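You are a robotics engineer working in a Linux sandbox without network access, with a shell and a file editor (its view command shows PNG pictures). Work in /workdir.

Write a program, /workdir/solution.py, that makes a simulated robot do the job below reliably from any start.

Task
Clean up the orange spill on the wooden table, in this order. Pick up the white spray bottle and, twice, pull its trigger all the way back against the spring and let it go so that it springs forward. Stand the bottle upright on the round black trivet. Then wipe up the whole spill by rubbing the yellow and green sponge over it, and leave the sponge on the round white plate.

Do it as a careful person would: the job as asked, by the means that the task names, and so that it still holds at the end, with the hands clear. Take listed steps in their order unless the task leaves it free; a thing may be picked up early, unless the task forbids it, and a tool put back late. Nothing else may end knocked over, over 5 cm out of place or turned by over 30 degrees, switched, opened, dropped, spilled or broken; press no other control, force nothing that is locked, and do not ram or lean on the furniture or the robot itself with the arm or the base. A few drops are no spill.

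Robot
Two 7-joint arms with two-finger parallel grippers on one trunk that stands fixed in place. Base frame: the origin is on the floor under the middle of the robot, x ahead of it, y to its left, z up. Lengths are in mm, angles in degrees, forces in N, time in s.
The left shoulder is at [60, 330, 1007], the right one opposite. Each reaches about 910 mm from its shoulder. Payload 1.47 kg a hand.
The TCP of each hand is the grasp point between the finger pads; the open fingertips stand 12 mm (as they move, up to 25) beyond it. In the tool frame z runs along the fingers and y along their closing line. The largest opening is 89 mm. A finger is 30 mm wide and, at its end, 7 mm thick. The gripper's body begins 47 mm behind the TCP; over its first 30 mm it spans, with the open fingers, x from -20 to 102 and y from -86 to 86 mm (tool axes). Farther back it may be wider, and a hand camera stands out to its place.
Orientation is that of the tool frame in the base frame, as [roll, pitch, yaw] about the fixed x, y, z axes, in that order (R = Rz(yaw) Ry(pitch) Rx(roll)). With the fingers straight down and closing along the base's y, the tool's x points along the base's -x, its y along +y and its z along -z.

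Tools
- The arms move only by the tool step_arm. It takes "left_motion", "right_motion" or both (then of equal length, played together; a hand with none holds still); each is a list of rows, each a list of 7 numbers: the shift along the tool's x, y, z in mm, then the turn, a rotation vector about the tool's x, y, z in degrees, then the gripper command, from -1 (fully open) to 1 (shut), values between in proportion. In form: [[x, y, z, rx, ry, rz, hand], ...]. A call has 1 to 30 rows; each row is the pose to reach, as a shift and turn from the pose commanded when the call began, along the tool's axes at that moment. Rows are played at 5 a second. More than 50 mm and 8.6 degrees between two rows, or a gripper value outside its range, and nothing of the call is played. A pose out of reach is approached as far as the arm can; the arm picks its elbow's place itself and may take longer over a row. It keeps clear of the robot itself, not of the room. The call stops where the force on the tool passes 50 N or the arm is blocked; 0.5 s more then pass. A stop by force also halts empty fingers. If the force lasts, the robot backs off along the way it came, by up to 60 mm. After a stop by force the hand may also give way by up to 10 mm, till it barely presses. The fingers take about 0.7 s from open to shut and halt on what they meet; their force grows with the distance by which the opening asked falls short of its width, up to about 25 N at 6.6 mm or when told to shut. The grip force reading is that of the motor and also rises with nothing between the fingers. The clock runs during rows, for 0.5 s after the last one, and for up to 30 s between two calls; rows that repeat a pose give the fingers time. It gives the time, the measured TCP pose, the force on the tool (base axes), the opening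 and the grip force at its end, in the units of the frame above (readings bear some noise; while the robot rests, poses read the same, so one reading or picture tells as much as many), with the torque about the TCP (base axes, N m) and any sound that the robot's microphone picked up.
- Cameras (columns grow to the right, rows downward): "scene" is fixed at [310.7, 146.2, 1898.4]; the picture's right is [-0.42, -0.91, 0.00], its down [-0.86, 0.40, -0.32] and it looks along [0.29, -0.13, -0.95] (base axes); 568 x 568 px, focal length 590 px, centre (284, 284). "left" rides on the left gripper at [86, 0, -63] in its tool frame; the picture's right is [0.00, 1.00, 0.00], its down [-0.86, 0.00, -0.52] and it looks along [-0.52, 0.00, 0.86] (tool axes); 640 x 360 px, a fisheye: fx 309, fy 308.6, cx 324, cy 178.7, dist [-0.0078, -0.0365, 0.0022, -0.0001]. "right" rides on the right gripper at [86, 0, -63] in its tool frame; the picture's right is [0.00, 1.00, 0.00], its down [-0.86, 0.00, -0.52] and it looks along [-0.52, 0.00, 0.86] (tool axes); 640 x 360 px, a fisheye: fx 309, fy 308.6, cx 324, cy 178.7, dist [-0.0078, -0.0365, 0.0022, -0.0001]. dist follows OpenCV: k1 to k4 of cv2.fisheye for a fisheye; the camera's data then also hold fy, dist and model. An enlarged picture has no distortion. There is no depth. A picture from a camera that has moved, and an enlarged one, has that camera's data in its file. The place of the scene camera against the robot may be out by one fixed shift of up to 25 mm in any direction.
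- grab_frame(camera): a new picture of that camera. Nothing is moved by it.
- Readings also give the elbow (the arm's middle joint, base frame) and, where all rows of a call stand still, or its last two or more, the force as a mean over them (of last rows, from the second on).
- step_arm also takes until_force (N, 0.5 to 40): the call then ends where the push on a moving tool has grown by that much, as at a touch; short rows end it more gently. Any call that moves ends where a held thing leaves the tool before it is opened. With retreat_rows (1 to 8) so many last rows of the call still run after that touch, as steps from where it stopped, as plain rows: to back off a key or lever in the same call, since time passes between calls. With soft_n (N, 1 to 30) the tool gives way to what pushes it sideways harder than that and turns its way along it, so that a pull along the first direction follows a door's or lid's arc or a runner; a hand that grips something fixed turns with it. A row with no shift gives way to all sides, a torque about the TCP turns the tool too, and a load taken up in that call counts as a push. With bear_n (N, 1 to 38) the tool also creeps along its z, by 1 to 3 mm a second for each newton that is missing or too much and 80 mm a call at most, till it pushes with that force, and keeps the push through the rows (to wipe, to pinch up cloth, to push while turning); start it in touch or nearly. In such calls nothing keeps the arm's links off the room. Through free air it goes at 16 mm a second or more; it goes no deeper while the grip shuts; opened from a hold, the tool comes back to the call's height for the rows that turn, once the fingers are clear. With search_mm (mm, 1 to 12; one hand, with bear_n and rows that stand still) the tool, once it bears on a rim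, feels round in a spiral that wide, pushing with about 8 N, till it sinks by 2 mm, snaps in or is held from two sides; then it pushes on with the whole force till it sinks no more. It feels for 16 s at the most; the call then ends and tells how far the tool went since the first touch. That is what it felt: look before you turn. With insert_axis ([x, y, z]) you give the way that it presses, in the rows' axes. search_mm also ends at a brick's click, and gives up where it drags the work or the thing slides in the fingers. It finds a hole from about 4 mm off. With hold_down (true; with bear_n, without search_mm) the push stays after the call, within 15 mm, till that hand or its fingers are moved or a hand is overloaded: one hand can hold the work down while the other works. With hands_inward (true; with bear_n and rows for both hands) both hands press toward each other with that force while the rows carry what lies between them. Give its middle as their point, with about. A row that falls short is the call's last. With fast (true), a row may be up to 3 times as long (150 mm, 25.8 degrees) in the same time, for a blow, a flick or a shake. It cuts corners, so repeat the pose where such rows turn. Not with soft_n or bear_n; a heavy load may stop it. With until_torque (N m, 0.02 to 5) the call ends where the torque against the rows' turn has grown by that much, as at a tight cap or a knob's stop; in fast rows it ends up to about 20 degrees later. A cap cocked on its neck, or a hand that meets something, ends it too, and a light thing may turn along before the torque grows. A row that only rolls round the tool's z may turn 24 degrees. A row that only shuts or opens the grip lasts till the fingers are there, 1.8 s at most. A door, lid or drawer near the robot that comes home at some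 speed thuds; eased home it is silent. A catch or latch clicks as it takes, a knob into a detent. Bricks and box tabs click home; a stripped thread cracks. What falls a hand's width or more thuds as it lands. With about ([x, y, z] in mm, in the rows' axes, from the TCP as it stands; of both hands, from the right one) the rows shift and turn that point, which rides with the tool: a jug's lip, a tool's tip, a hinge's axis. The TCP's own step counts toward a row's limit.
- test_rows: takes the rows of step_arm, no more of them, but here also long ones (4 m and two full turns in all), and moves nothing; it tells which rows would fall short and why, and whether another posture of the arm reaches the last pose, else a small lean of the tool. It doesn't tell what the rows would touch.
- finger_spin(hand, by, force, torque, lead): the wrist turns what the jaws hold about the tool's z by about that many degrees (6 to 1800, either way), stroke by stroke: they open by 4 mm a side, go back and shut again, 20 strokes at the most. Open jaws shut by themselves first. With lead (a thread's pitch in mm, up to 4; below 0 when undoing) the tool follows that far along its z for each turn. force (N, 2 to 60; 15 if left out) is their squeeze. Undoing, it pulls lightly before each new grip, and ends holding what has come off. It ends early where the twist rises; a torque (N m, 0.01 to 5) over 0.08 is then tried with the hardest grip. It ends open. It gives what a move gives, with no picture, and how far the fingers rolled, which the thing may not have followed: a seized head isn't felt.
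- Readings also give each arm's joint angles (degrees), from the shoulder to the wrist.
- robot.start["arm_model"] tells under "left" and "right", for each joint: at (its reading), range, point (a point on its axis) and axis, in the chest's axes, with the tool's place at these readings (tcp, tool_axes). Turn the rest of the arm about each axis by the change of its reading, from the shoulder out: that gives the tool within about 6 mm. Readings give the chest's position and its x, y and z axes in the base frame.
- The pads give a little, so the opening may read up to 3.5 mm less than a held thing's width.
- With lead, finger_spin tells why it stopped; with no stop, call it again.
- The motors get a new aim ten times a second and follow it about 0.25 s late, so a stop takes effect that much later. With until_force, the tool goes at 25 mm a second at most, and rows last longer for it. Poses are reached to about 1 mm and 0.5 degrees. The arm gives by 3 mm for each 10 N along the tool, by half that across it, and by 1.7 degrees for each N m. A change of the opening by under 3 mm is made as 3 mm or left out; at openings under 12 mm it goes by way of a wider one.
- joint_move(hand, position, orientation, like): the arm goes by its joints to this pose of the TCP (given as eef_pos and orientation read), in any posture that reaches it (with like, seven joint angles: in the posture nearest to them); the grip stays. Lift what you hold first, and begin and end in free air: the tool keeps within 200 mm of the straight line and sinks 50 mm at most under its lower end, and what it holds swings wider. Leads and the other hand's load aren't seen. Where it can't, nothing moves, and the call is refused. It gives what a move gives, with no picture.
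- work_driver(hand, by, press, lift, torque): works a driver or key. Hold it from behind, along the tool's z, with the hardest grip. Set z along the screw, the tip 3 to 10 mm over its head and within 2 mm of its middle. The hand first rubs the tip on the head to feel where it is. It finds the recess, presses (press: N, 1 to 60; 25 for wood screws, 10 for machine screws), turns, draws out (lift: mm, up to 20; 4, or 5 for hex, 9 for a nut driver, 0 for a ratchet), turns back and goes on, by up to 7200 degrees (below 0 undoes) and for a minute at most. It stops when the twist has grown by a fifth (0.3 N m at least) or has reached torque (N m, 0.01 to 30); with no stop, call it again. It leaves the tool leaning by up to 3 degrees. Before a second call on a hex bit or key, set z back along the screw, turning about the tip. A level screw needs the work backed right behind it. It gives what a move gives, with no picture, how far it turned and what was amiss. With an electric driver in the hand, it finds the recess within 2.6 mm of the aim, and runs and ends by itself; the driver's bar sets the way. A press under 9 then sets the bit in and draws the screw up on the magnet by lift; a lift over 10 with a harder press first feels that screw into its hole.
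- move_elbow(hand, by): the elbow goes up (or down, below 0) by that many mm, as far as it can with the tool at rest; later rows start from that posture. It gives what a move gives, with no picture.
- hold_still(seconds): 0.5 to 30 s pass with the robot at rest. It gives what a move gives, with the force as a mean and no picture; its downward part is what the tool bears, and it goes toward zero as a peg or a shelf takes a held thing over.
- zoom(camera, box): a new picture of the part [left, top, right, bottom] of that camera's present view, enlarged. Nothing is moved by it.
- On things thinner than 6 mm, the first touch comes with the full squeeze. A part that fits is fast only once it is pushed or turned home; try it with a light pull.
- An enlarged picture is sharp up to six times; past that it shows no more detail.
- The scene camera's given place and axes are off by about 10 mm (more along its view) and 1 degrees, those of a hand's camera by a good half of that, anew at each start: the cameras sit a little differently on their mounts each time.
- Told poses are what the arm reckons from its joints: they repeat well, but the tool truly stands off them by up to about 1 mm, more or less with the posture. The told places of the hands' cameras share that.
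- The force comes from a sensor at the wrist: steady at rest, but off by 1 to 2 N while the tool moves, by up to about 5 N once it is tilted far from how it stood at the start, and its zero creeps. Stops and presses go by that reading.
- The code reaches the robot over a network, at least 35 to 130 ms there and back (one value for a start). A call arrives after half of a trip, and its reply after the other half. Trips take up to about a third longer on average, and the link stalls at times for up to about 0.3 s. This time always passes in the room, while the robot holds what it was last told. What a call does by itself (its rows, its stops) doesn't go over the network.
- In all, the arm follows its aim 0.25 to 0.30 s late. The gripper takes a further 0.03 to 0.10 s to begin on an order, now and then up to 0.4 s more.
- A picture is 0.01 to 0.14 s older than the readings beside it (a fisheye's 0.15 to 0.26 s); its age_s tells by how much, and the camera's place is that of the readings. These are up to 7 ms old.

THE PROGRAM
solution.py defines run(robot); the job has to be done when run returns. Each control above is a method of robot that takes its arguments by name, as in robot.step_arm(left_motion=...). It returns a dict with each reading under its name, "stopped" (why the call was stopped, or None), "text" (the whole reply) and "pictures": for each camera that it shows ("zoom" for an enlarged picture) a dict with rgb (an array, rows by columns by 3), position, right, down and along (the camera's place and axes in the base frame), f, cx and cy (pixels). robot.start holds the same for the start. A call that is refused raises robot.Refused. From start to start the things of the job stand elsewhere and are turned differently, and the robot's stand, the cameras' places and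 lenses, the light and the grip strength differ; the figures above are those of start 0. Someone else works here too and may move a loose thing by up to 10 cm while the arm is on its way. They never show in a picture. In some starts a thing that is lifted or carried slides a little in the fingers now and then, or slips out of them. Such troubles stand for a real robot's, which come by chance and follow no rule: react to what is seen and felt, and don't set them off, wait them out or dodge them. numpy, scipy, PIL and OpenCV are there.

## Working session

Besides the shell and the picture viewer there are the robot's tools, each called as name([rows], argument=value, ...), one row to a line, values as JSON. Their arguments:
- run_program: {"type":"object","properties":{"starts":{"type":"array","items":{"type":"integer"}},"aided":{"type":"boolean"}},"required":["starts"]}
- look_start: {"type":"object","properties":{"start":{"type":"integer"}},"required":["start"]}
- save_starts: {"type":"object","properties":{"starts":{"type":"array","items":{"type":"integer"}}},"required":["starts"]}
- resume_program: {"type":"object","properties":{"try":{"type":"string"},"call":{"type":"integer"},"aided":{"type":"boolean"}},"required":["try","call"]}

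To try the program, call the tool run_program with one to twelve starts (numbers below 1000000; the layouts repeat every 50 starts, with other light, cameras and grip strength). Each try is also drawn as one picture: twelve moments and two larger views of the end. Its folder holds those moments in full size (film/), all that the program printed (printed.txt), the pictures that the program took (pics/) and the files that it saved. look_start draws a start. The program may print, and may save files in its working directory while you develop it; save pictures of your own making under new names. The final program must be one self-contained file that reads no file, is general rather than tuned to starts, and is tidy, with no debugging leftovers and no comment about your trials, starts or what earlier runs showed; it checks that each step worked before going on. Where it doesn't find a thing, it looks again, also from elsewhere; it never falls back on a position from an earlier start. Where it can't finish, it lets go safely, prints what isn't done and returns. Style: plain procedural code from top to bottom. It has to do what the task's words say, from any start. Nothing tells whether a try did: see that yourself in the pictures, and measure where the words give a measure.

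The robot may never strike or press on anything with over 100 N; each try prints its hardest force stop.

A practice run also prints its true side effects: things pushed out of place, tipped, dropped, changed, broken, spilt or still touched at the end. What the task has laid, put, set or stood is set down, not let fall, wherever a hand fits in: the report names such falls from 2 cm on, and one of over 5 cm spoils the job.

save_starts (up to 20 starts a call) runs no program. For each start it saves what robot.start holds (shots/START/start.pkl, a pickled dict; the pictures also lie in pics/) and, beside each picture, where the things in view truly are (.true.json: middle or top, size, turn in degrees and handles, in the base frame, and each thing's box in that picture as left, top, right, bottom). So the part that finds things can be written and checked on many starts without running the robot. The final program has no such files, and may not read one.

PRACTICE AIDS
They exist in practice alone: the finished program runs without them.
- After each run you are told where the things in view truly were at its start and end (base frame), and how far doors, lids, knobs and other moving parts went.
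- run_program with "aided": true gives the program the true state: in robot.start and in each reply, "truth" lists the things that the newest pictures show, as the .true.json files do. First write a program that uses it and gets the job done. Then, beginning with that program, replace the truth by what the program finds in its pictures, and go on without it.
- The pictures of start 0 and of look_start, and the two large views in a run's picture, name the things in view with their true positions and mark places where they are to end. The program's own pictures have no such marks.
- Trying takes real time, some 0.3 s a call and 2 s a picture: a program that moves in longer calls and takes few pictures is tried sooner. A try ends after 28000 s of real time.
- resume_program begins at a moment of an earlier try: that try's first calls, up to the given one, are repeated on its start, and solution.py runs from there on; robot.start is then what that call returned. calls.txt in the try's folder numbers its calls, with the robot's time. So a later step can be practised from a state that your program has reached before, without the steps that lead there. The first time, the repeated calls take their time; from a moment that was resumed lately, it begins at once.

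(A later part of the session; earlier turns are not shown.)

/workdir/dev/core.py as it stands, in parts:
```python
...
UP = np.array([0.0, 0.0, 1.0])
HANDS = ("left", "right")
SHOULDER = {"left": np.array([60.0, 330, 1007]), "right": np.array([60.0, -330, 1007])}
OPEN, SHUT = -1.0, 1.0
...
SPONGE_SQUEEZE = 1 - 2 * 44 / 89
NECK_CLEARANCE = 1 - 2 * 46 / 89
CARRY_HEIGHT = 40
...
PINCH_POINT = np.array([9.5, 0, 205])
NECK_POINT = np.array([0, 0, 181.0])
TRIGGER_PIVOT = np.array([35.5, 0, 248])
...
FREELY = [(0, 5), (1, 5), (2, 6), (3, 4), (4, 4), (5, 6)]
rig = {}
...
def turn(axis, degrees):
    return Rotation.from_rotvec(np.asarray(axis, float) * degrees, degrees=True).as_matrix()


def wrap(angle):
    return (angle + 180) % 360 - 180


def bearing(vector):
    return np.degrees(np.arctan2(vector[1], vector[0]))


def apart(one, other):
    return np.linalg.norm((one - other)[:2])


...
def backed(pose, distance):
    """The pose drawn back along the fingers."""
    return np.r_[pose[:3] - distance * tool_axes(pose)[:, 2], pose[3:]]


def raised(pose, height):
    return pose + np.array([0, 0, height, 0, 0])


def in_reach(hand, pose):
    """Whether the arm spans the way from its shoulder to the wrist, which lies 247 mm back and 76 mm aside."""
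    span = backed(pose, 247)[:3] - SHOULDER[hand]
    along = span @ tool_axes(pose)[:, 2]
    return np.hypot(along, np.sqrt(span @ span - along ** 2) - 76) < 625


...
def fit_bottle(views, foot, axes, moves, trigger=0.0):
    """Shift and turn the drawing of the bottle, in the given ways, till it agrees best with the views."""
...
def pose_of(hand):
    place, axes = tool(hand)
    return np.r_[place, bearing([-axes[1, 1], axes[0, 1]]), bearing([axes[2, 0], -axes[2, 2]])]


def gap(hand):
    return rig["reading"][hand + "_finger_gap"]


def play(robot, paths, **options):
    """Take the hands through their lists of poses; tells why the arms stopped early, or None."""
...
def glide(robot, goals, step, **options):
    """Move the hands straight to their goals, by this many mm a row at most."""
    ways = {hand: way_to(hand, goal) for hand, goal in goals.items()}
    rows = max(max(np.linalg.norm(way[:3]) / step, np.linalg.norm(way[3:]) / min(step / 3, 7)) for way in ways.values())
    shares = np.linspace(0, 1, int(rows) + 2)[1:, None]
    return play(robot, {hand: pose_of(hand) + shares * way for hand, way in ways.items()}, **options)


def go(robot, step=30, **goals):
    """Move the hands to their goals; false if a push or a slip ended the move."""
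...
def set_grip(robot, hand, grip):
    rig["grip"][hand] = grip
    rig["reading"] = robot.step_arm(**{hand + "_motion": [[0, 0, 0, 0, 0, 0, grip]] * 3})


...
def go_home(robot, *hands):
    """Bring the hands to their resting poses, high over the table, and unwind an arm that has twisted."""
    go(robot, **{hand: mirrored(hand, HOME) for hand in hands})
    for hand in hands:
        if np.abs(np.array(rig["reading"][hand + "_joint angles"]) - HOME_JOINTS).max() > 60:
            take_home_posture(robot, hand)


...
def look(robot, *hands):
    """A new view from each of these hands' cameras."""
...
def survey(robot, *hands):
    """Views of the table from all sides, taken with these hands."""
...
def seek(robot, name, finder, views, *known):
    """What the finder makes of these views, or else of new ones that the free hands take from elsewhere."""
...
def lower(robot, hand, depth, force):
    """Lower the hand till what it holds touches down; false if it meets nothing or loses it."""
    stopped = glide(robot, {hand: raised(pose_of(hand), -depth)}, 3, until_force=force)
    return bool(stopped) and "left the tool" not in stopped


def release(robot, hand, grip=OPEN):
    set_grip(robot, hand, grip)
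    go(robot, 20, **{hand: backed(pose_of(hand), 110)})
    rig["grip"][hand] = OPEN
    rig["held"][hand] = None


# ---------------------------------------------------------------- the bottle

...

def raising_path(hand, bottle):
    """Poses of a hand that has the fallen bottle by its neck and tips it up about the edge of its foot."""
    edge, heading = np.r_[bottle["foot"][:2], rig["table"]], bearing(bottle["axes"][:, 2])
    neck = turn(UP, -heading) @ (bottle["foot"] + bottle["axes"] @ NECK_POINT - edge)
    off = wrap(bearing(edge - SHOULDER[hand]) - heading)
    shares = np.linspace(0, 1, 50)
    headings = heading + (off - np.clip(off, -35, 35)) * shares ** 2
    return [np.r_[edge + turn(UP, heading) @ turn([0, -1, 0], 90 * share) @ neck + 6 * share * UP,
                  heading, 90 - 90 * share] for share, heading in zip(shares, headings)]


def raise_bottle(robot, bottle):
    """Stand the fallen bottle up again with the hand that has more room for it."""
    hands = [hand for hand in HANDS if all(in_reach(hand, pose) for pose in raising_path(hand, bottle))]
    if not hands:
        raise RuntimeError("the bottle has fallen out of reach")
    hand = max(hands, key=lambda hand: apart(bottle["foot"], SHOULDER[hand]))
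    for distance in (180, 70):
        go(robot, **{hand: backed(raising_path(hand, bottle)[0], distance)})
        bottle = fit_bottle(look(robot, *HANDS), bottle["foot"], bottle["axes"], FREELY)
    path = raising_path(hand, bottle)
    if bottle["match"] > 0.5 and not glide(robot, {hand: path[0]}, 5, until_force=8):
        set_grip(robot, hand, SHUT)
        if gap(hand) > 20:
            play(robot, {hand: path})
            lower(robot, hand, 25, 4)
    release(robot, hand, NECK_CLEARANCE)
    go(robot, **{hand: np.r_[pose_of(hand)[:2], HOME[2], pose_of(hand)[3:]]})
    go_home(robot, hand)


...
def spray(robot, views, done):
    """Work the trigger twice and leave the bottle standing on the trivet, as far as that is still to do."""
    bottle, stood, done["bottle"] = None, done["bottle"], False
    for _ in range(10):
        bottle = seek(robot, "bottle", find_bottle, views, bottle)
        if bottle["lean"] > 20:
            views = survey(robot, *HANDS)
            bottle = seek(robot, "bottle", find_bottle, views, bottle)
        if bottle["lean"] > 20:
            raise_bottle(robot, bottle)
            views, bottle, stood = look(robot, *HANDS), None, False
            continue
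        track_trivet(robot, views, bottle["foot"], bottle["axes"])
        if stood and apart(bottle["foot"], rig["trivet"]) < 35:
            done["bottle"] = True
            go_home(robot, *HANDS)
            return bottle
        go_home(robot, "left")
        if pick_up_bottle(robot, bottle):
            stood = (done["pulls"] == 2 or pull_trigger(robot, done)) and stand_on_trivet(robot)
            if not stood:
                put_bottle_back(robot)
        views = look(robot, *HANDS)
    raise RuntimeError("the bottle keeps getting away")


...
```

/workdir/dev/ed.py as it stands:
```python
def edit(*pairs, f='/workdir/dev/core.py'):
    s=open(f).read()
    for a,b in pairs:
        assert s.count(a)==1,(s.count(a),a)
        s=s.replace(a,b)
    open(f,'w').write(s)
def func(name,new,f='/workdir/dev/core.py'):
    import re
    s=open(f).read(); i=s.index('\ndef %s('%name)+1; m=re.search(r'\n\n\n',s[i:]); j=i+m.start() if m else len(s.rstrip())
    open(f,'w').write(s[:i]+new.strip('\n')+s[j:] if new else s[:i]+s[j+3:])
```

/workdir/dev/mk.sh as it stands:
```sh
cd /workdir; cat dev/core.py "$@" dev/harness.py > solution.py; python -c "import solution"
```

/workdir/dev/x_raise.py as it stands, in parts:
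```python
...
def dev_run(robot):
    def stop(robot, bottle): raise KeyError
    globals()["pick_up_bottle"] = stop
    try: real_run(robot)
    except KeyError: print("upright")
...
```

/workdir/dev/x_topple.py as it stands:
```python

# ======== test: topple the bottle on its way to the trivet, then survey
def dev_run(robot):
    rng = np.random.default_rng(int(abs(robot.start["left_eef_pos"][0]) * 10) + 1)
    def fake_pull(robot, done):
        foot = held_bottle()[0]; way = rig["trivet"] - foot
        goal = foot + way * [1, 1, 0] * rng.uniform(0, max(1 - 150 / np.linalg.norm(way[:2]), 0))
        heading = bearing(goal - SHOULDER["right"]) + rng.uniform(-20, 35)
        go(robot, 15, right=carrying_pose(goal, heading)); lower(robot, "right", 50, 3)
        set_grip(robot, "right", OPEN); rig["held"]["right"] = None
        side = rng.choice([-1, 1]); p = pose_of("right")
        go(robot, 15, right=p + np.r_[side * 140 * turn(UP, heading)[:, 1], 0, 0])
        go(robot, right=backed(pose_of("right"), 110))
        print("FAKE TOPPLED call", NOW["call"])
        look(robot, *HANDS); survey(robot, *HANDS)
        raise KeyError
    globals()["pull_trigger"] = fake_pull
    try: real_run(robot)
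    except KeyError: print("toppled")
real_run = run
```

```bash
cd /workdir && python - <<'EOF'
import sys; sys.path.insert(0,'/workdir/dev')
from ed import *
edit(("NECK_POINT = np.array([0, 0, 181.0])","NECK_POINT = np.array([0, 0, 183.0])"))
func('raising_path','''
def raising_path(hand, bottle, spot):
    """Poses of a hand that takes the fallen bottle by its neck, tips it up about its foot and lifts it over a spot."""
    edge, heading = np.r_[bottle["foot"][:2], rig["table"]], bearing(bottle["axes"][:, 2])
    neck = turn(UP, -heading) @ (bottle["foot"] + bottle["axes"] @ NECK_POINT - edge)
    off = wrap(bearing(spot - SHOULDER[hand]) - heading)
    shares = np.linspace(0, 1, 45)
    headings = heading + (off - np.clip(off, -35, 35)) * shares ** 2
    arc = [np.r_[edge + turn(UP, heading) @ turn([0, -1, 0], 90 * share) @ neck + (CARRY_HEIGHT + 8) * share ** 3 * UP,
                 heading, 90 - 90 * share] for share, heading in zip(shares, headings)]
    over = np.r_[spot[:2], arc[-1][2:]]
    return [*arc, *np.linspace(arc[-1], over, int(apart(arc[-1], over) / 15) + 2)]
''')
func('raise_bottle','''
def raise_bottle(robot, bottle, spot):
    """Stand the fallen bottle up on a free spot, with the hand that has more room for it."""
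    hands = [hand for hand in HANDS if all(in_reach(hand, pose) for pose in raising_path(hand, bottle, spot))]
    if not hands:
        raise RuntimeError("the bottle has fallen out of reach")
    hand = max(hands, key=lambda hand: apart(bottle["foot"], SHOULDER[hand]))
    for distance in (180, 70):
        go(robot, **{hand: backed(raising_path(hand, bottle, spot)[0], distance)})
        bottle = fit_bottle(look(robot, *HANDS), bottle["foot"], bottle["axes"], FREELY)
    path = raising_path(hand, bottle, spot)
    if bottle["match"] > 0.5 and not glide(robot, {hand: path[0]}, 5, until_force=8):
        set_grip(robot, hand, SHUT)
        if 20 < gap(hand) < 50:
            play(robot, {hand: path})
            lower(robot, hand, CARRY_HEIGHT + 25, 4)
        release(robot, hand, NECK_CLEARANCE)
    go(robot, **{hand: raised(pose_of(hand), 150)})
    go_home(robot, hand)
''')
edit(('''        bottle = seek(robot, "bottle", find_bottle, views, bottle)
        if bottle["lean"] > 20:
            views = survey(robot, *HANDS)
            bottle = seek(robot, "bottle", find_bottle, views, bottle)
        if bottle["lean"] > 20:
            raise_bottle(robot, bottle)
            views, bottle, stood = look(robot, *HANDS), None, False
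            continue
''','''        seen = seek(robot, "bottle", find_bottle, views, bottle)
        if seen["lean"] > 20:
            views = survey(robot, *HANDS)
            seen = seek(robot, "bottle", find_bottle, views, bottle)
        if seen["lean"] > 20:
            raise_bottle(robot, seen, (bottle or seen)["foot"])
            views, stood = look(robot, *HANDS), False
            continue
        bottle = seen
'''))
s=open('dev/x_topple.py').read()
s=s.replace('''        look(robot, *HANDS); survey(robot, *HANDS)
        raise KeyError
''','''        globals()["pull_trigger"] = real_pull
        return False
    real_pull = pull_trigger
''').replace('''        go(robot, right=backed(pose_of("right"), 110))
''','')
open('dev/x_topple2.py','w').write(s)
EOF
sh dev/mk.sh dev/x_topple2.py
```

```text
(no output)
```

run_program(starts=[200,203,204,205,206,208,209,213], aided=true)

```text
start 200: the program ran to its end; ended at 101 s after 66 calls; force stops 0; side effects: spray tipped; herb dish was pushed out of place; sponge was laid on the spill, not wiped over it; picture: runs/025_start200/film.png
truly, at the start (base frame, mm): spray bottle middle [624.0, -77.0, 995.0], turned 61.0 degrees; spray bottle trigger middle [606.0, -109.0, 1085.0], turned to -0.0 degrees (shut 0.0, open 20.0); trivet middle [552.0, -294.0, 869.0], turned -72.0 degrees; sponge middle [495.0, 216.0, 876.0]; side plate middle [714.0, 286.0, 870.0], turned 14.0 degrees
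truly, at the end (base frame, mm): spray bottle middle [702.0, -249.0, 887.0], turned 41.0 degrees; spray bottle trigger middle [734.0, -341.0, 885.0], turned to -0.0 degrees (shut 0.0, open 20.0); trivet middle [552.0, -294.0, 869.0], turned -72.0 degrees; sponge middle [495.0, 216.0, 876.0]; side plate middle [714.0, 286.0, 870.0], turned 14.0 degrees
truly, parts that move: spray bottle trigger turns from 0 (shut) to 20 (open) degrees: -0 at the start, -0 to -0 on the way, -0 at the end
Stopped because an arm can't reach its goal. Not done: pull the trigger twice; stand the bottle on the trivet; wipe up the spill; leave the sponge on the plate

start 203: the program ran to its end; ended at 95 s after 63 calls; force stops 0; side effects: spray tipped; herb dish was pushed out of place; sponge was laid on the spill, not wiped over it; picture: runs/025_start203/film.png
truly, at the start (base frame, mm): spray bottle middle [502.0, -54.0, 995.0], turned 173.0 degrees; spray bottle trigger middle [539.0, -59.0, 1085.0], turned to -0.0 degrees (shut 0.0, open 20.0); trivet middle [580.0, -384.0, 869.0], turned 80.0 degrees; sponge middle [456.0, 225.0, 876.0]; side plate middle [658.0, 360.0, 870.0], turned 111.0 degrees
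truly, at the end (base frame, mm): spray bottle middle [741.0, -309.0, 887.0], turned -150.0 degrees; spray bottle trigger middle [817.0, -369.0, 885.0], turned to -0.0 degrees (shut 0.0, open 20.0); trivet middle [580.0, -384.0, 869.0], turned 80.0 degrees; sponge middle [456.0, 225.0, 876.0]; side plate middle [658.0, 360.0, 870.0], turned 111.0 degrees
truly, parts that move: spray bottle trigger turns from 0 (shut) to 20 (open) degrees: -0 at the start, -0 to -0 on the way, -0 at the end
Stopped because the bottle has fallen out of reach. Not done: pull the trigger twice; stand the bottle on the trivet; wipe up the spill; leave the sponge on the plate

start 204: the program ran to its end; ended at 191 s after 145 calls; force stops 0; side effects: none; picture: runs/025_start204/film.png
truly, at the start (base frame, mm): spray bottle middle [648.0, -71.0, 995.0], turned -140.0 degrees; spray bottle trigger middle [676.0, -47.0, 1085.0], turned to -0.0 degrees (shut 0.0, open 20.0); trivet middle [515.0, -335.0, 869.0], turned 113.0 degrees; sponge middle [511.0, -43.0, 876.0]; side plate middle [654.0, 255.0, 870.0], turned -98.0 degrees
truly, at the end (base frame, mm): spray bottle middle [524.0, -337.0, 1013.0], turned -171.0 degrees; spray bottle trigger middle [560.0, -331.0, 1103.0], turned to -0.0 degrees (shut 0.0, open 20.0); trivet middle [515.0, -335.0, 869.0], turned 113.0 degrees; sponge middle [656.0, 255.0, 882.0]; side plate middle [654.0, 255.0, 870.0], turned -98.0 degrees
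truly, parts that move: spray bottle trigger turns from 0 (shut) to 20 (open) degrees: -0 at the start, -0 to 20 on the way, -0 at the end; hot plate dial turns from 0 (shut) to -240 (open) degrees: -0 at the start, -0 to -0 on the way, -0 at the end
Done: two pulls, bottle on the trivet, spill wiped up, sponge on the plate.

start 205: the program ran to its end; ended at 342 s after 220 calls; force stops 0; side effects: none; picture: runs/025_start205/film.png
truly, at the start (base frame, mm): spray bottle middle [529.0, 8.0, 995.0], turned 164.0 degrees; spray bottle trigger middle [565.0, -2.0, 1085.0], turned to -0.0 degrees (shut 0.0, open 20.0); trivet middle [722.0, -336.0, 869.0], turned 101.0 degrees; sponge middle [493.0, 132.0, 876.0]; side plate middle [528.0, 407.0, 870.0], turned 108.0 degrees
truly, at the end (base frame, mm): spray bottle middle [731.0, -338.0, 1013.0], turned -171.0 degrees; spray bottle trigger middle [767.0, -332.0, 1103.0], turned to -0.0 degrees (shut 0.0, open 20.0); trivet middle [721.0, -336.0, 869.0], turned 102.0 degrees; sponge middle [528.0, 403.0, 882.0]; side plate middle [528.0, 407.0, 870.0], turned 108.0 degrees
truly, parts that move: spray bottle trigger turns from 0 (shut) to 20 (open) degrees: -0 at the start, -0 to 20 on the way, -0 at the end; hot plate dial turns from 0 (shut) to -240 (open) degrees: -0 at the start, -0 to -0 on the way, -0 at the end
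Done: two pulls, bottle on the trivet, spill wiped up, sponge on the plate.

start 206: the program ran to its end; ended at 99 s after 66 calls; force stops 0; side effects: spray tipped; sponge was laid on the spill, not wiped over it; picture: runs/025_start206/film.png
truly, at the start (base frame, mm): spray bottle middle [530.0, -186.0, 995.0], turned -20.0 degrees; spray bottle trigger middle [495.0, -174.0, 1085.0], turned to -0.0 degrees (shut 0.0, open 20.0); trivet middle [568.0, -480.0, 869.0], turned 22.0 degrees; sponge middle [447.0, 48.0, 876.0]; side plate middle [631.0, 264.0, 870.0], turned -73.0 degrees
truly, at the end (base frame, mm): spray bottle middle [682.0, -427.0, 888.0], turned 20.0 degrees; spray bottle trigger middle [679.0, -524.0, 888.0], turned to -0.0 degrees (shut 0.0, open 20.0); trivet middle [567.0, -481.0, 869.0], turned 21.0 degrees; sponge middle [447.0, 48.0, 876.0]; side plate middle [631.0, 264.0, 870.0], turned -73.0 degrees
truly, parts that move: spray bottle trigger turns from 0 (shut) to 20 (open) degrees: -0 at the start, -0 to -0 on the way, -0 at the end
Stopped because an arm can't reach its goal. Not done: pull the trigger twice; stand the bottle on the trivet; wipe up the spill; leave the sponge on the plate

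start 208: the program ran to its end; ended at 268 s after 183 calls; force stops 0; side effects: none; picture: runs/025_start208/film.png
truly, at the start (base frame, mm): spray bottle middle [558.0, -75.0, 995.0], turned 58.0 degrees; spray bottle trigger middle [539.0, -106.0, 1085.0], turned to -0.0 degrees (shut 0.0, open 20.0); trivet middle [578.0, -292.0, 869.0], turned 104.0 degrees; sponge middle [443.0, 105.0, 876.0]; side plate middle [595.0, 345.0, 870.0], turned -126.0 degrees
truly, at the end (base frame, mm): spray bottle middle [579.0, -293.0, 1013.0], turned 15.0 degrees; spray bottle trigger middle [543.0, -302.0, 1103.0], turned to -0.0 degrees (shut 0.0, open 20.0); trivet middle [578.0, -292.0, 869.0], turned 104.0 degrees; sponge middle [594.0, 344.0, 882.0]; side plate middle [595.0, 345.0, 870.0], turned -126.0 degrees
truly, parts that move: spray bottle trigger turns from 0 (shut) to 20 (open) degrees: -0 at the start, -0 to 20 on the way, -0 at the end; hot plate dial turns from 0 (shut) to -240 (open) degrees: -0 at the start, -0 to -0 on the way, -0 at the end
Done: two pulls, bottle on the trivet, spill wiped up, sponge on the plate.

start 209: the program ran to its end; ended at 337 s after 219 calls; force stops 0; side effects: none; picture: runs/025_start209/film.png
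truly, at the start (base frame, mm): spray bottle middle [500.0, -132.0, 995.0], turned -99.0 degrees; spray bottle trigger middle [506.0, -95.0, 1085.0], turned to -0.0 degrees (shut 0.0, open 20.0); trivet middle [504.0, -412.0, 869.0], turned 110.0 degrees; sponge middle [482.0, 60.0, 876.0]; side plate middle [599.0, 282.0, 870.0], turned -131.0 degrees
truly, at the end (base frame, mm): spray bottle middle [521.0, -399.0, 1013.0], turned -179.0 degrees; spray bottle trigger middle [558.0, -398.0, 1103.0], turned to -0.0 degrees (shut 0.0, open 20.0); trivet middle [514.0, -400.0, 869.0], turned 103.0 degrees; sponge middle [599.0, 282.0, 882.0]; side plate middle [599.0, 282.0, 870.0], turned -131.0 degrees
truly, parts that move: spray bottle trigger turns from 0 (shut) to 20 (open) degrees: -0 at the start, -0 to 20 on the way, -0 at the end; hot plate dial turns from 0 (shut) to -240 (open) degrees: -0 at the start, -0 to -0 on the way, -0 at the end
Done: two pulls, bottle on the trivet, spill wiped up, sponge on the plate.

start 213: the program ran to its end; ended at 106 s after 66 calls; force stops 0; side effects: spray tipped; sponge was laid on the spill, not wiped over it; picture: runs/025_start213/film.png
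truly, at the start (base frame, mm): spray bottle middle [627.0, -192.0, 995.0], turned -145.0 degrees; spray bottle trigger middle [657.0, -171.0, 1085.0], turned to -0.0 degrees (shut 0.0, open 20.0); trivet middle [617.0, -470.0, 869.0], turned -165.0 degrees; sponge middle [507.0, 50.0, 876.0]; side plate middle [705.0, 249.0, 870.0], turned -98.0 degrees
truly, at the end (base frame, mm): spray bottle middle [669.0, -500.0, 905.0], turned -172.0 degrees; spray bottle trigger middle [717.0, -585.0, 906.0], turned to -0.0 degrees (shut 0.0, open 20.0); trivet middle [616.0, -469.0, 869.0], turned -165.0 degrees; sponge middle [507.0, 50.0, 876.0]; side plate middle [705.0, 249.0, 870.0], turned -98.0 degrees
truly, parts that move: spray bottle trigger turns from 0 (shut) to 20 (open) degrees: -0 at the start, -0 to -0 on the way, -0 at the end
Stopped because an arm can't reach its goal. Not done: pull the trigger twice; stand the bottle on the trivet; wipe up the spill; leave the sponge on the plate
```

```bash
cd /workdir && python dev/sum.py 025 | cut -c1-260; for s in 200 213; do grep -A7 '> raise_bottle' runs/025_start$s/log.txt | cut -c1-200; done; grep -A60 '> raise_bottle' runs/025_start205/log.txt | grep -v ' s l \[' | cut -c1-180 | head -64
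```

```text
200 bo0.75 tr0.45 | Stopped because an arm can't reach its goal. Not done: pull the trigger twice; s | SEQ Pbottle bottle_back survey raise_bottle let_go
203 bo0.81 tr0.46 | Stopped because the bottle has fallen out of reach. Not done: pull the trigger t | SEQ Pbottle bottle_back survey raise_bottle let_go
204 bo0.73 pl0.61 sp0.90 tr0.41 | Done: | SEQ Pbottle bottle_back Pbottle trig stand Psponge rub lay
205 bo0.58 pl0.63 sp0.89 tr0.42 | Done: | SEQ Pbottle bottle_back survey raise_bottle survey raise_bottle Pbottle trig stand Psponge rub lay; STOP@.73 the held thing left the 
206 bo0.71 tr0.50 | Stopped because an arm can't reach its goal. Not done: pull the trigger twice; s | SEQ Pbottle bottle_back survey raise_bottle let_go
208 bo0.79 pl0.63 sp0.89 tr0.40 | Done: | SEQ Pbottle bottle_back survey raise_bottle Pbottle trig stand Psponge rub lay
209 bo0.65 pl0.61 sp0.89 tr0.37 | Done: | SEQ Pbottle bottle_back survey raise_bottle survey raise_bottle Pbottle trig stand Psponge rub lay
213 bo0.61 tr0.50 | Stopped because an arm can't reach its goal. Not done: pull the trigger twice; s | SEQ Pbottle bottle_back survey raise_bottle let_go
> raise_bottle call 62
   .63 t94 s r [714, -281, 1081, -41, 86] j[-2, 51, 30, 25, -27, 104, 52] F[-0.1, 0.5, 0.1] gap 88.8/0.0  
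   .64 t96 s r [714, -281, 1079, -41, 86] j[-2, 50, 30, 28, -27, 103, 52] F[-0.1, 0.2, 0.1] gap 88.8/0.1  
   .65 t97 s r [715, -282, 1078, -41, 86] j[-1, 52, 30, 24, -28, 104, 51] F[-0.2, 0.1, 0.2] gap 88.8/0.1  
> let_go call 65
   .66 t101 s l [440, 260, 1250, -35, 28] j[0, -50, -2, 137, 45, 47, -55] F[0.3, 0.0, -0.2] gap 88.8/0.0  
   .66 t101 s r [440, -259, 1250, 35, 28] j[-2, -50, -2, 137, 46, 47, -56] F[-0.3, 1.2, 1.2] gap 88.8/0.1  
< let_go None  
> raise_bottle call 62
   .63 t100 s r [663, -540, 1095, -78, 87] j[-23, 52, 28, 20, -26, 109, 63] F[0.8, 0.2, 0.2] gap 88.8/0.1  
   .64 t101 s r [663, -540, 1095, -78, 87] j[-24, 52, 28, 20, -26, 109, 63] F[0.6, -0.1, -0.2] gap 88.8/0.0  
   .65 t102 s r [664, -542, 1094, -78, 88] j[-24, 51, 28, 20, -25, 109, 64] F[0.6, 0.0, 0.0] gap 88.8/0.0  
> let_go call 65
   .66 t106 s l [440, 260, 1250, -35, 28] j[0, -50, -2, 137, 45, 47, -55] F[0.0, 0.1, -0.1] gap 88.8/0.1  
   .66 t106 s r [439, -260, 1250, 35, 28] j[-2, -50, -1, 137, 46, 48, -57] F[1.7, -0.4, 0.6] gap 88.8/0.1  
< let_go None  
> raise_bottle call 62
   .63 t101 s r [603, -459, 1071, -76, 90] j[-144, -36, 105, 76, 34, 93, 42] F[0.0, 0.2, 0.6] gap 88.9/0.0  
   .67 t104 s r [604, -459, 956, -76, 90] j[-138, -40, 106, 94, 40, 76, 37] F[0.0, 0.1, 0.5] gap 88.9/0.0  
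   .71 t109 s r [605, -459, 886, -76, 90] j[-140, -44, 111, 100, 44, 69, 35] F[-0.1, 0.2, 0.3] gap 88.4/0.2  
   .72 t111 s r [605, -459, 886, -76, 90] j[-140, -44, 111, 100, 44, 69, 35] F[0.0, -0.1, 0.4] gap 39.3/20.7  
   .73 t113 s r [607, -445, 934, -74, 75] j[-123, -45, 99, 105, 37, 61, 40] F[-0.4, -0.2, 0.4] gap 0.0/16.8 STOP stopped in row 9 (right hand): the held thing left the tool; the co
    .74 t115 s r [608, -445, 930, -74, 75] j[-123, -45, 100, 105, 37, 60, 40] F[-0.5, 0.1, 1.6] gap 0.0/17.6 STOP stopped in row 4 (right hand): the force on the tool changed by as
 < lower True  
   .75 t116 s r [607, -445, 930, -73, 75] j[-123, -45, 100, 106, 37, 60, 40] F[-0.3, -0.1, 0.2] gap 46.0/0.1  
   .76 t118 s r [599, -418, 1036, -73, 75] j[-117, -40, 90, 96, 30, 74, 44] F[-0.2, -0.4, 0.1] gap 46.0/0.1  
   .77 t120 s r [599, -417, 1186, -73, 75] j[-133, -36, 94, 64, 27, 98, 46] F[-0.5, 0.3, 0.4] gap 88.9/0.0  
   .78 t124 s r [440, -259, 1249, 34, 28] j[-16, -50, 6, 136, 56, 55, -63] F[-0.2, 0.0, -0.1] gap 88.9/0.0  
< raise_bottle None  
< find_bottle bottle(foot [ 390.4 -300.5  960.4] yaw -100 lean 107.4 m 0.58 s 763)  truth [594.0, -408.0, 888.0] 8.0 91 
> survey call 81
   .82 t128 s r [440, -261, 1251, 35, 28] j[-16, -50, 5, 136, 56, 56, -63] F[0.2, -0.5, -0.2] gap 88.9/0.0  
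   .83 t133 s r [380, -220, 1249, 170, 90] j[15, -16, 3, 86, 1, 110, -152] F[-0.3, -0.3, 0.6] gap 88.9/0.0  
   .87 t137 s r [450, -250, 1230, 110, 55] j[1, 0, -10, 79, 34, 116, -108] F[-0.1, -0.3, 0.2] gap 88.9/0.1  
   .91 t140 s r [560, -300, 1250, 65, 25] j[-5, -7, -16, 101, 64, 84, -92] F[-0.4, -0.2, -0.7] gap 88.9/0.1  
   .95 t144 s r [440, -260, 1250, 35, 28] j[-15, -50, 5, 136, 55, 55, -62] F[-0.3, 0.0, -0.6] gap 88.9/0.1  
< survey [view view view view view view view view]  
< find_bottle bottle(foot [ 568.1 -274.   899.8] yaw 8 lean 92.6 m 0.64 s 2189)  truth [594.0, -408.0, 888.0] 8.0 91 
> raise_bottle call 98
   .99 t154 s r [595, -455, 1072, -81, 90] j[-142, -31, 107, 80, 29, 90, 50] F[0.0, -0.2, 0.1] gap 88.9/0.0  
   .103 t157 s r [597, -454, 955, -82, 90] j[-138, -34, 110, 97, 34, 73, 46] F[-0.1, 0.5, 0.1] gap 88.9/0.1  
   .107 t162 s r [598, -454, 886, -82, 90] j[-140, -38, 115, 102, 39, 65, 44] F[0.2, -0.3, 0.4] gap 88.9/0.0  
   .108 t163 s r [598, -454, 886, -82, 90] j[-140, -38, 115, 102, 39, 65, 44] F[0.1, -0.4, 0.2] gap 40.0/20.6  
   .109 t170 s r [624, -338, 1036, -51, 35] j[-87, -54, 84, 124, 15, 28, 51] F[-1.0, 0.1, -4.5] gap 32.8/18.6  
   .110 t176 s r [536, -125, 1092, 1, 0] j[-58, -54, 86, 153, 22, -40, 40] F[-0.8, -0.8, -7.9] gap 30.7/19.1  
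   .111 t178 s r [527, 9, 1092, 1, 0] j[-54, -75, 90, 136, 36, -14, 42] F[-0.4, -0.8, -7.7] gap 30.7/19.8  
    .112 t182 s r [528, 9, 1052, 1, 0] j[-55, -79, 94, 137, 38, -16, 46] F[-0.6, -0.9, -4.4] gap 30.7/19.1 STOP stopped in row 16 (right hand): the force on the tool changed by as 
 < lower True  
   .113 t184 s r [527, 9, 1052, 1, 0] j[-55, -79, 94, 137, 38, -16, 46] F[-0.2, -0.6, -0.4] gap 46.0/0.0  
   .114 t186 s r [417, 6, 1052, 1, 0] j[-44, -51, 111, 133, 94, -42, -19] F[-0.5, -0.4, 0.1] gap 46.0/0.0  
   .115 t188 s r [417, 7, 1203, 1, 0] j[-33, -32, 94, 119, 100, -48, -54] F[-0.7, -0.3, -0.2] gap 88.9/0.0  
   .116 t192 s r [440, -261, 1249, 35, 28] j[87, -54, -32, 110, 132, -57, -161] F[-0.1, 0.1, -0.1] gap 88.9/0.1  
   .117 t194 j r [439, -260, 1250, 35, 28] j[4, -50, -5, 138, 41, 45, -53] F[-0.2, 0.0, 0.0] gap 88.9/0.0  
< raise_bottle None  
< find_bottle bottle(foot [524.9   4.9 861.6] yaw 97 lean 0.0 m 0.79 s 1445)  truth [524.0, 9.0, 995.0] 95.0 0 
< find_trivet [720.0, -336.0, 879.6]  truth [721.0, -336.0, 869.0] -78.0 0 score 0.42/0.27
> pick_up_bottle call 121
   .122 t201 s r [534, -66, 1191, 97, 45] j[27, 6, -17, 85, 47, 88, -89] F[-0.1, -0.2, -0.3] gap 88.9/0.0  
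 < find_bottle bottle(foot [524.9   4.3 861.6] yaw 95 lean 0.0 m 0.79 s 1708)  truth [524.0, 9.0, 995.0] 95.0 0 
   .126 t206 s r [530, -31, 1156, 95, 45] j[30, 5, -15, 92, 47, 79, -88] F[-0.2, -0.3, -0.1] gap 88.9/0.0  
 < find_bottle bottle(foot [525.6   5.  861.6] yaw 95 lean 0.0 m 0.83 s 2192)  truth [524.0, 9.0, 995.0] 95.0 0 
   .130 t210 s r [525, 5, 1122, 95, 45] j[32, 6, -12, 96, 48, 72, -89] F[-0.2, -0.4, -0.3] gap 88.9/0.0  
   .134 t213 s r [525, 5, 1122, 95, 45] j[32, 6, -12, 96, 48, 72, -89] F[-0.7, -0.4, -0.4] gap 23.9/20.7  
   .135 t215 s r [526, 6, 1161, 95, 45] j[31, 6, -12, 90, 46, 75, -84] F[0.0, -0.4, -8.4] gap 23.9/20.9  
< pick_up_bottle True  
> pull_trigger call 135
   .136 t218 s r [526, 5, 1162, 20, 45] j[19, -11, 18, 115, -17, 33, 29] F[-0.4, -0.1, -8.0] gap 23.9/20.9  
 < check_hold True  rel [-0.4, 0.0, 0.7] truth [531.0, 5.0, 1036.0] 20.0 0 
 < check_hold True  rel [0.1, -0.0, 1.1] truth [531.0, 5.0, 1036.0] 20.0 0 
 < check_hold True  rel [0.8, -0.0, 2.2] truth [531.0, 5.0, 1036.0] 20.0 0 
 < check_hold True  rel [0.2, -0.0, 1.8] truth [533.0, 2.0, 1036.0] 20.0 1 
 < trigger_angle 18  gap 52.5 truth 20.0 
 < check_hold True  rel [0.1, -0.0, 1.5] truth [532.0, 5.0, 1035.0] 20.0 1 
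 < trigger_angle -2  gap 88.9 truth -0.0 
 < check_hold True  rel [0.5, -0.0, 1.4] truth [536.0, 3.0, 1036.0] 19.0 2 
 < trigger_angle 18  gap 52.0 truth 20.0 
 < check_hold True  rel [0.3, -0.0, 2.2] truth [534.0, 6.0, 1035.0] 20.0 1 
 < trigger_angle 0  gap 88.9 truth -0.0 
< pull_trigger True  
> stand_on_trivet call 160
```

```bash
cd /workdir && python - <<'EOF'
import sys; sys.path.insert(0,'/workdir/dev')
from ed import *
edit(("NECK_POINT = np.array([0, 0, 183.0])","NECK_POINT = np.array([0, 0, 189.0])"),("1 - 2 * 46 / 89","1 - 2 * 48 / 89"),
("(CARRY_HEIGHT + 8) * share ** 3","CARRY_HEIGHT * share ** 3"),
('''    for distance in (180, 70):
        go(robot, **{hand: backed(raising_path(hand, bottle, spot)[0], distance)})
''','''    for distance in (140, 60):
        glide(robot, {hand: backed(raising_path(hand, bottle, spot)[0], distance)}, 30)
'''),
('''    path = raising_path(hand, bottle, spot)
    if bottle["match"] > 0.5 and not glide(robot, {hand: path[0]}, 5, until_force=8):
        set_grip(robot, hand, SHUT)
        if 20 < gap(hand) < 50:
            play(robot, {hand: path})
            lower(robot, hand, CARRY_HEIGHT + 25, 4)
        release(robot, hand, NECK_CLEARANCE)
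    go(robot, **{hand: raised(pose_of(hand), 150)})
''','''    path = raising_path(hand, bottle, spot)
    set_grip(robot, hand, NECK_CLEARANCE)
    if bottle["match"] > 0.5 and not glide(robot, {hand: path[0]}, 5, until_force=8):
        set_grip(robot, hand, SHUT)
        if 24 < gap(hand) < 42:
            play(robot, {hand: path})
            lower(robot, hand, CARRY_HEIGHT + 20, 4)
    release(robot, hand, NECK_CLEARANCE)
    glide(robot, {hand: raised(pose_of(hand), 100)}, 30)
'''),
('''    go(robot, 20, **{hand: backed(pose_of(hand), 110)})
    rig["grip"][hand] = OPEN
    rig["held"][hand] = None
''','''    rig["held"][hand] = None
    go(robot, 20, **{hand: backed(pose_of(hand), 110)})
    rig["grip"][hand] = OPEN
'''))
s=open('dev/x_topple2.py').read()
s=s.replace('''        globals()["pull_trigger"] = real_pull
''','''        def stop(robot, bottle): raise KeyError
        globals()["pick_up_bottle"] = stop
''')
open('dev/x_topple3.py','w').write(s)
EOF
sh dev/mk.sh dev/x_topple3.py
```

```text
(no output)
```

run_program(starts=[200,201,205,206,209,213], aided=true)

```text
start 200: the program ran to its end; ended at 137 s after 85 calls; force stops 0; side effects: sponge was laid on the spill, not wiped over it; picture: runs/026_start200/film.png
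truly, at the start (base frame, mm): spray bottle middle [624.0, -77.0, 995.0], turned 61.0 degrees; spray bottle trigger middle [606.0, -109.0, 1085.0], turned to -0.0 degrees (shut 0.0, open 20.0); trivet middle [552.0, -294.0, 869.0], turned -72.0 degrees; sponge middle [495.0, 216.0, 876.0]; side plate middle [714.0, 286.0, 870.0], turned 14.0 degrees
truly, at the end (base frame, mm): spray bottle middle [635.0, -83.0, 995.0], turned 82.0 degrees; spray bottle trigger middle [630.0, -119.0, 1085.0], turned to -0.0 degrees (shut 0.0, open 20.0); trivet middle [552.0, -294.0, 869.0], turned -72.0 degrees; sponge middle [495.0, 216.0, 876.0]; side plate middle [714.0, 286.0, 870.0], turned 14.0 degrees
truly, parts that move: spray bottle trigger turns from 0 (shut) to 20 (open) degrees: -0 at the start, -0 to -0 on the way, -0 at the end
toppled

start 201: the program ran to its end; ended at 134 s after 84 calls; force stops 0; side effects: sponge was laid on the spill, not wiped over it; picture: runs/026_start201/film.png
truly, at the start (base frame, mm): spray bottle middle [677.0, -125.0, 995.0], turned 94.0 degrees; spray bottle trigger middle [680.0, -161.0, 1085.0], turned to -0.0 degrees (shut 0.0, open 20.0); trivet middle [566.0, -298.0, 869.0], turned -82.0 degrees; sponge middle [500.0, -67.0, 876.0]; side plate middle [705.0, 188.0, 870.0], turned 75.0 degrees
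truly, at the end (base frame, mm): spray bottle middle [679.0, -114.0, 995.0], turned -39.0 degrees; spray bottle trigger middle [650.0, -91.0, 1085.0], turned to -0.0 degrees (shut 0.0, open 20.0); trivet middle [566.0, -298.0, 869.0], turned -82.0 degrees; sponge middle [491.0, -65.0, 876.0]; side plate middle [705.0, 188.0, 870.0], turned 75.0 degrees
truly, parts that move: spray bottle trigger turns from 0 (shut) to 20 (open) degrees: -0 at the start, -0 to -0 on the way, -0 at the end
toppled

start 205: the program ran to its end; ended at 170 s after 107 calls; force stops 0; side effects: sponge was laid on the spill, not wiped over it; picture: runs/026_start205/film.png
truly, at the start (base frame, mm): spray bottle middle [529.0, 8.0, 995.0], turned 164.0 degrees; spray bottle trigger middle [565.0, -2.0, 1085.0], turned to -0.0 degrees (shut 0.0, open 20.0); trivet middle [722.0, -336.0, 869.0], turned 101.0 degrees; sponge middle [493.0, 132.0, 876.0]; side plate middle [528.0, 407.0, 870.0], turned 108.0 degrees
truly, at the end (base frame, mm): spray bottle middle [527.0, 1.0, 995.0], turned -91.0 degrees; spray bottle trigger middle [528.0, 38.0, 1085.0], turned to -0.0 degrees (shut 0.0, open 20.0); trivet middle [722.0, -335.0, 869.0], turned 102.0 degrees; sponge middle [493.0, 132.0, 876.0]; side plate middle [528.0, 407.0, 870.0], turned 108.0 degrees
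truly, parts that move: spray bottle trigger turns from 0 (shut) to 20 (open) degrees: -0 at the start, -0 to -0 on the way, -0 at the end
toppled

start 206: the program ran to its end; ended at 134 s after 85 calls; force stops 0; side effects: sponge was laid on the spill, not wiped over it; picture: runs/026_start206/film.png
truly, at the start (base frame, mm): spray bottle middle [530.0, -186.0, 995.0], turned -20.0 degrees; spray bottle trigger middle [495.0, -174.0, 1085.0], turned to -0.0 degrees (shut 0.0, open 20.0); trivet middle [568.0, -480.0, 869.0], turned 22.0 degrees; sponge middle [447.0, 48.0, 876.0]; side plate middle [631.0, 264.0, 870.0], turned -73.0 degrees
truly, at the end (base frame, mm): spray bottle middle [556.0, -196.0, 995.0], turned 64.0 degrees; spray bottle trigger middle [540.0, -228.0, 1085.0], turned to -0.0 degrees (shut 0.0, open 20.0); trivet middle [566.0, -479.0, 869.0], turned 21.0 degrees; sponge middle [447.0, 48.0, 876.0]; side plate middle [631.0, 264.0, 870.0], turned -73.0 degrees
truly, parts that move: spray bottle trigger turns from 0 (shut) to 20 (open) degrees: -0 at the start, -0 to -0 on the way, -0 at the end
toppled

start 209: the program ran to its end; ended at 538 s after 354 calls; force stops 0; side effects: spray tipped; sponge was laid on the spill, not wiped over it; picture: runs/026_start209/film.png
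truly, at the start (base frame, mm): spray bottle middle [500.0, -132.0, 995.0], turned -99.0 degrees; spray bottle trigger middle [506.0, -95.0, 1085.0], turned to -0.0 degrees (shut 0.0, open 20.0); trivet middle [504.0, -412.0, 869.0], turned 110.0 degrees; sponge middle [482.0, 60.0, 876.0]; side plate middle [599.0, 282.0, 870.0], turned -131.0 degrees
truly, at the end (base frame, mm): spray bottle middle [580.0, -308.0, 889.0], turned -161.0 degrees; spray bottle trigger middle [644.0, -381.0, 888.0], turned to -0.0 degrees (shut 0.0, open 20.0); trivet middle [504.0, -420.0, 869.0], turned 113.0 degrees; sponge middle [482.0, 60.0, 876.0]; side plate middle [599.0, 282.0, 870.0], turned -131.0 degrees
truly, parts that move: spray bottle trigger turns from 0 (shut) to 20 (open) degrees: -0 at the start, -0 to -0 on the way, -0 at the end
Stopped because the bottle keeps getting away. Not done: pull the trigger twice; stand the bottle on the trivet; wipe up the spill; leave the sponge on the plate

start 213: the program ran to its end; ended at 143 s after 86 calls; force stops 0; side effects: sponge was laid on the spill, not wiped over it; picture: runs/026_start213/film.png
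truly, at the start (base frame, mm): spray bottle middle [627.0, -192.0, 995.0], turned -145.0 degrees; spray bottle trigger middle [657.0, -171.0, 1085.0], turned to -0.0 degrees (shut 0.0, open 20.0); trivet middle [617.0, -470.0, 869.0], turned -165.0 degrees; sponge middle [507.0, 50.0, 876.0]; side plate middle [705.0, 249.0, 870.0], turned -98.0 degrees
truly, at the end (base frame, mm): spray bottle middle [634.0, -194.0, 995.0], turned -116.0 degrees; spray bottle trigger middle [650.0, -161.0, 1085.0], turned to -0.0 degrees (shut 0.0, open 20.0); trivet middle [616.0, -470.0, 869.0], turned -165.0 degrees; sponge middle [507.0, 50.0, 876.0]; side plate middle [705.0, 249.0, 870.0], turned -98.0 degrees
truly, parts that move: spray bottle trigger turns from 0 (shut) to 20 (open) degrees: -0 at the start, -0 to -0 on the way, -0 at the end
toppled
```

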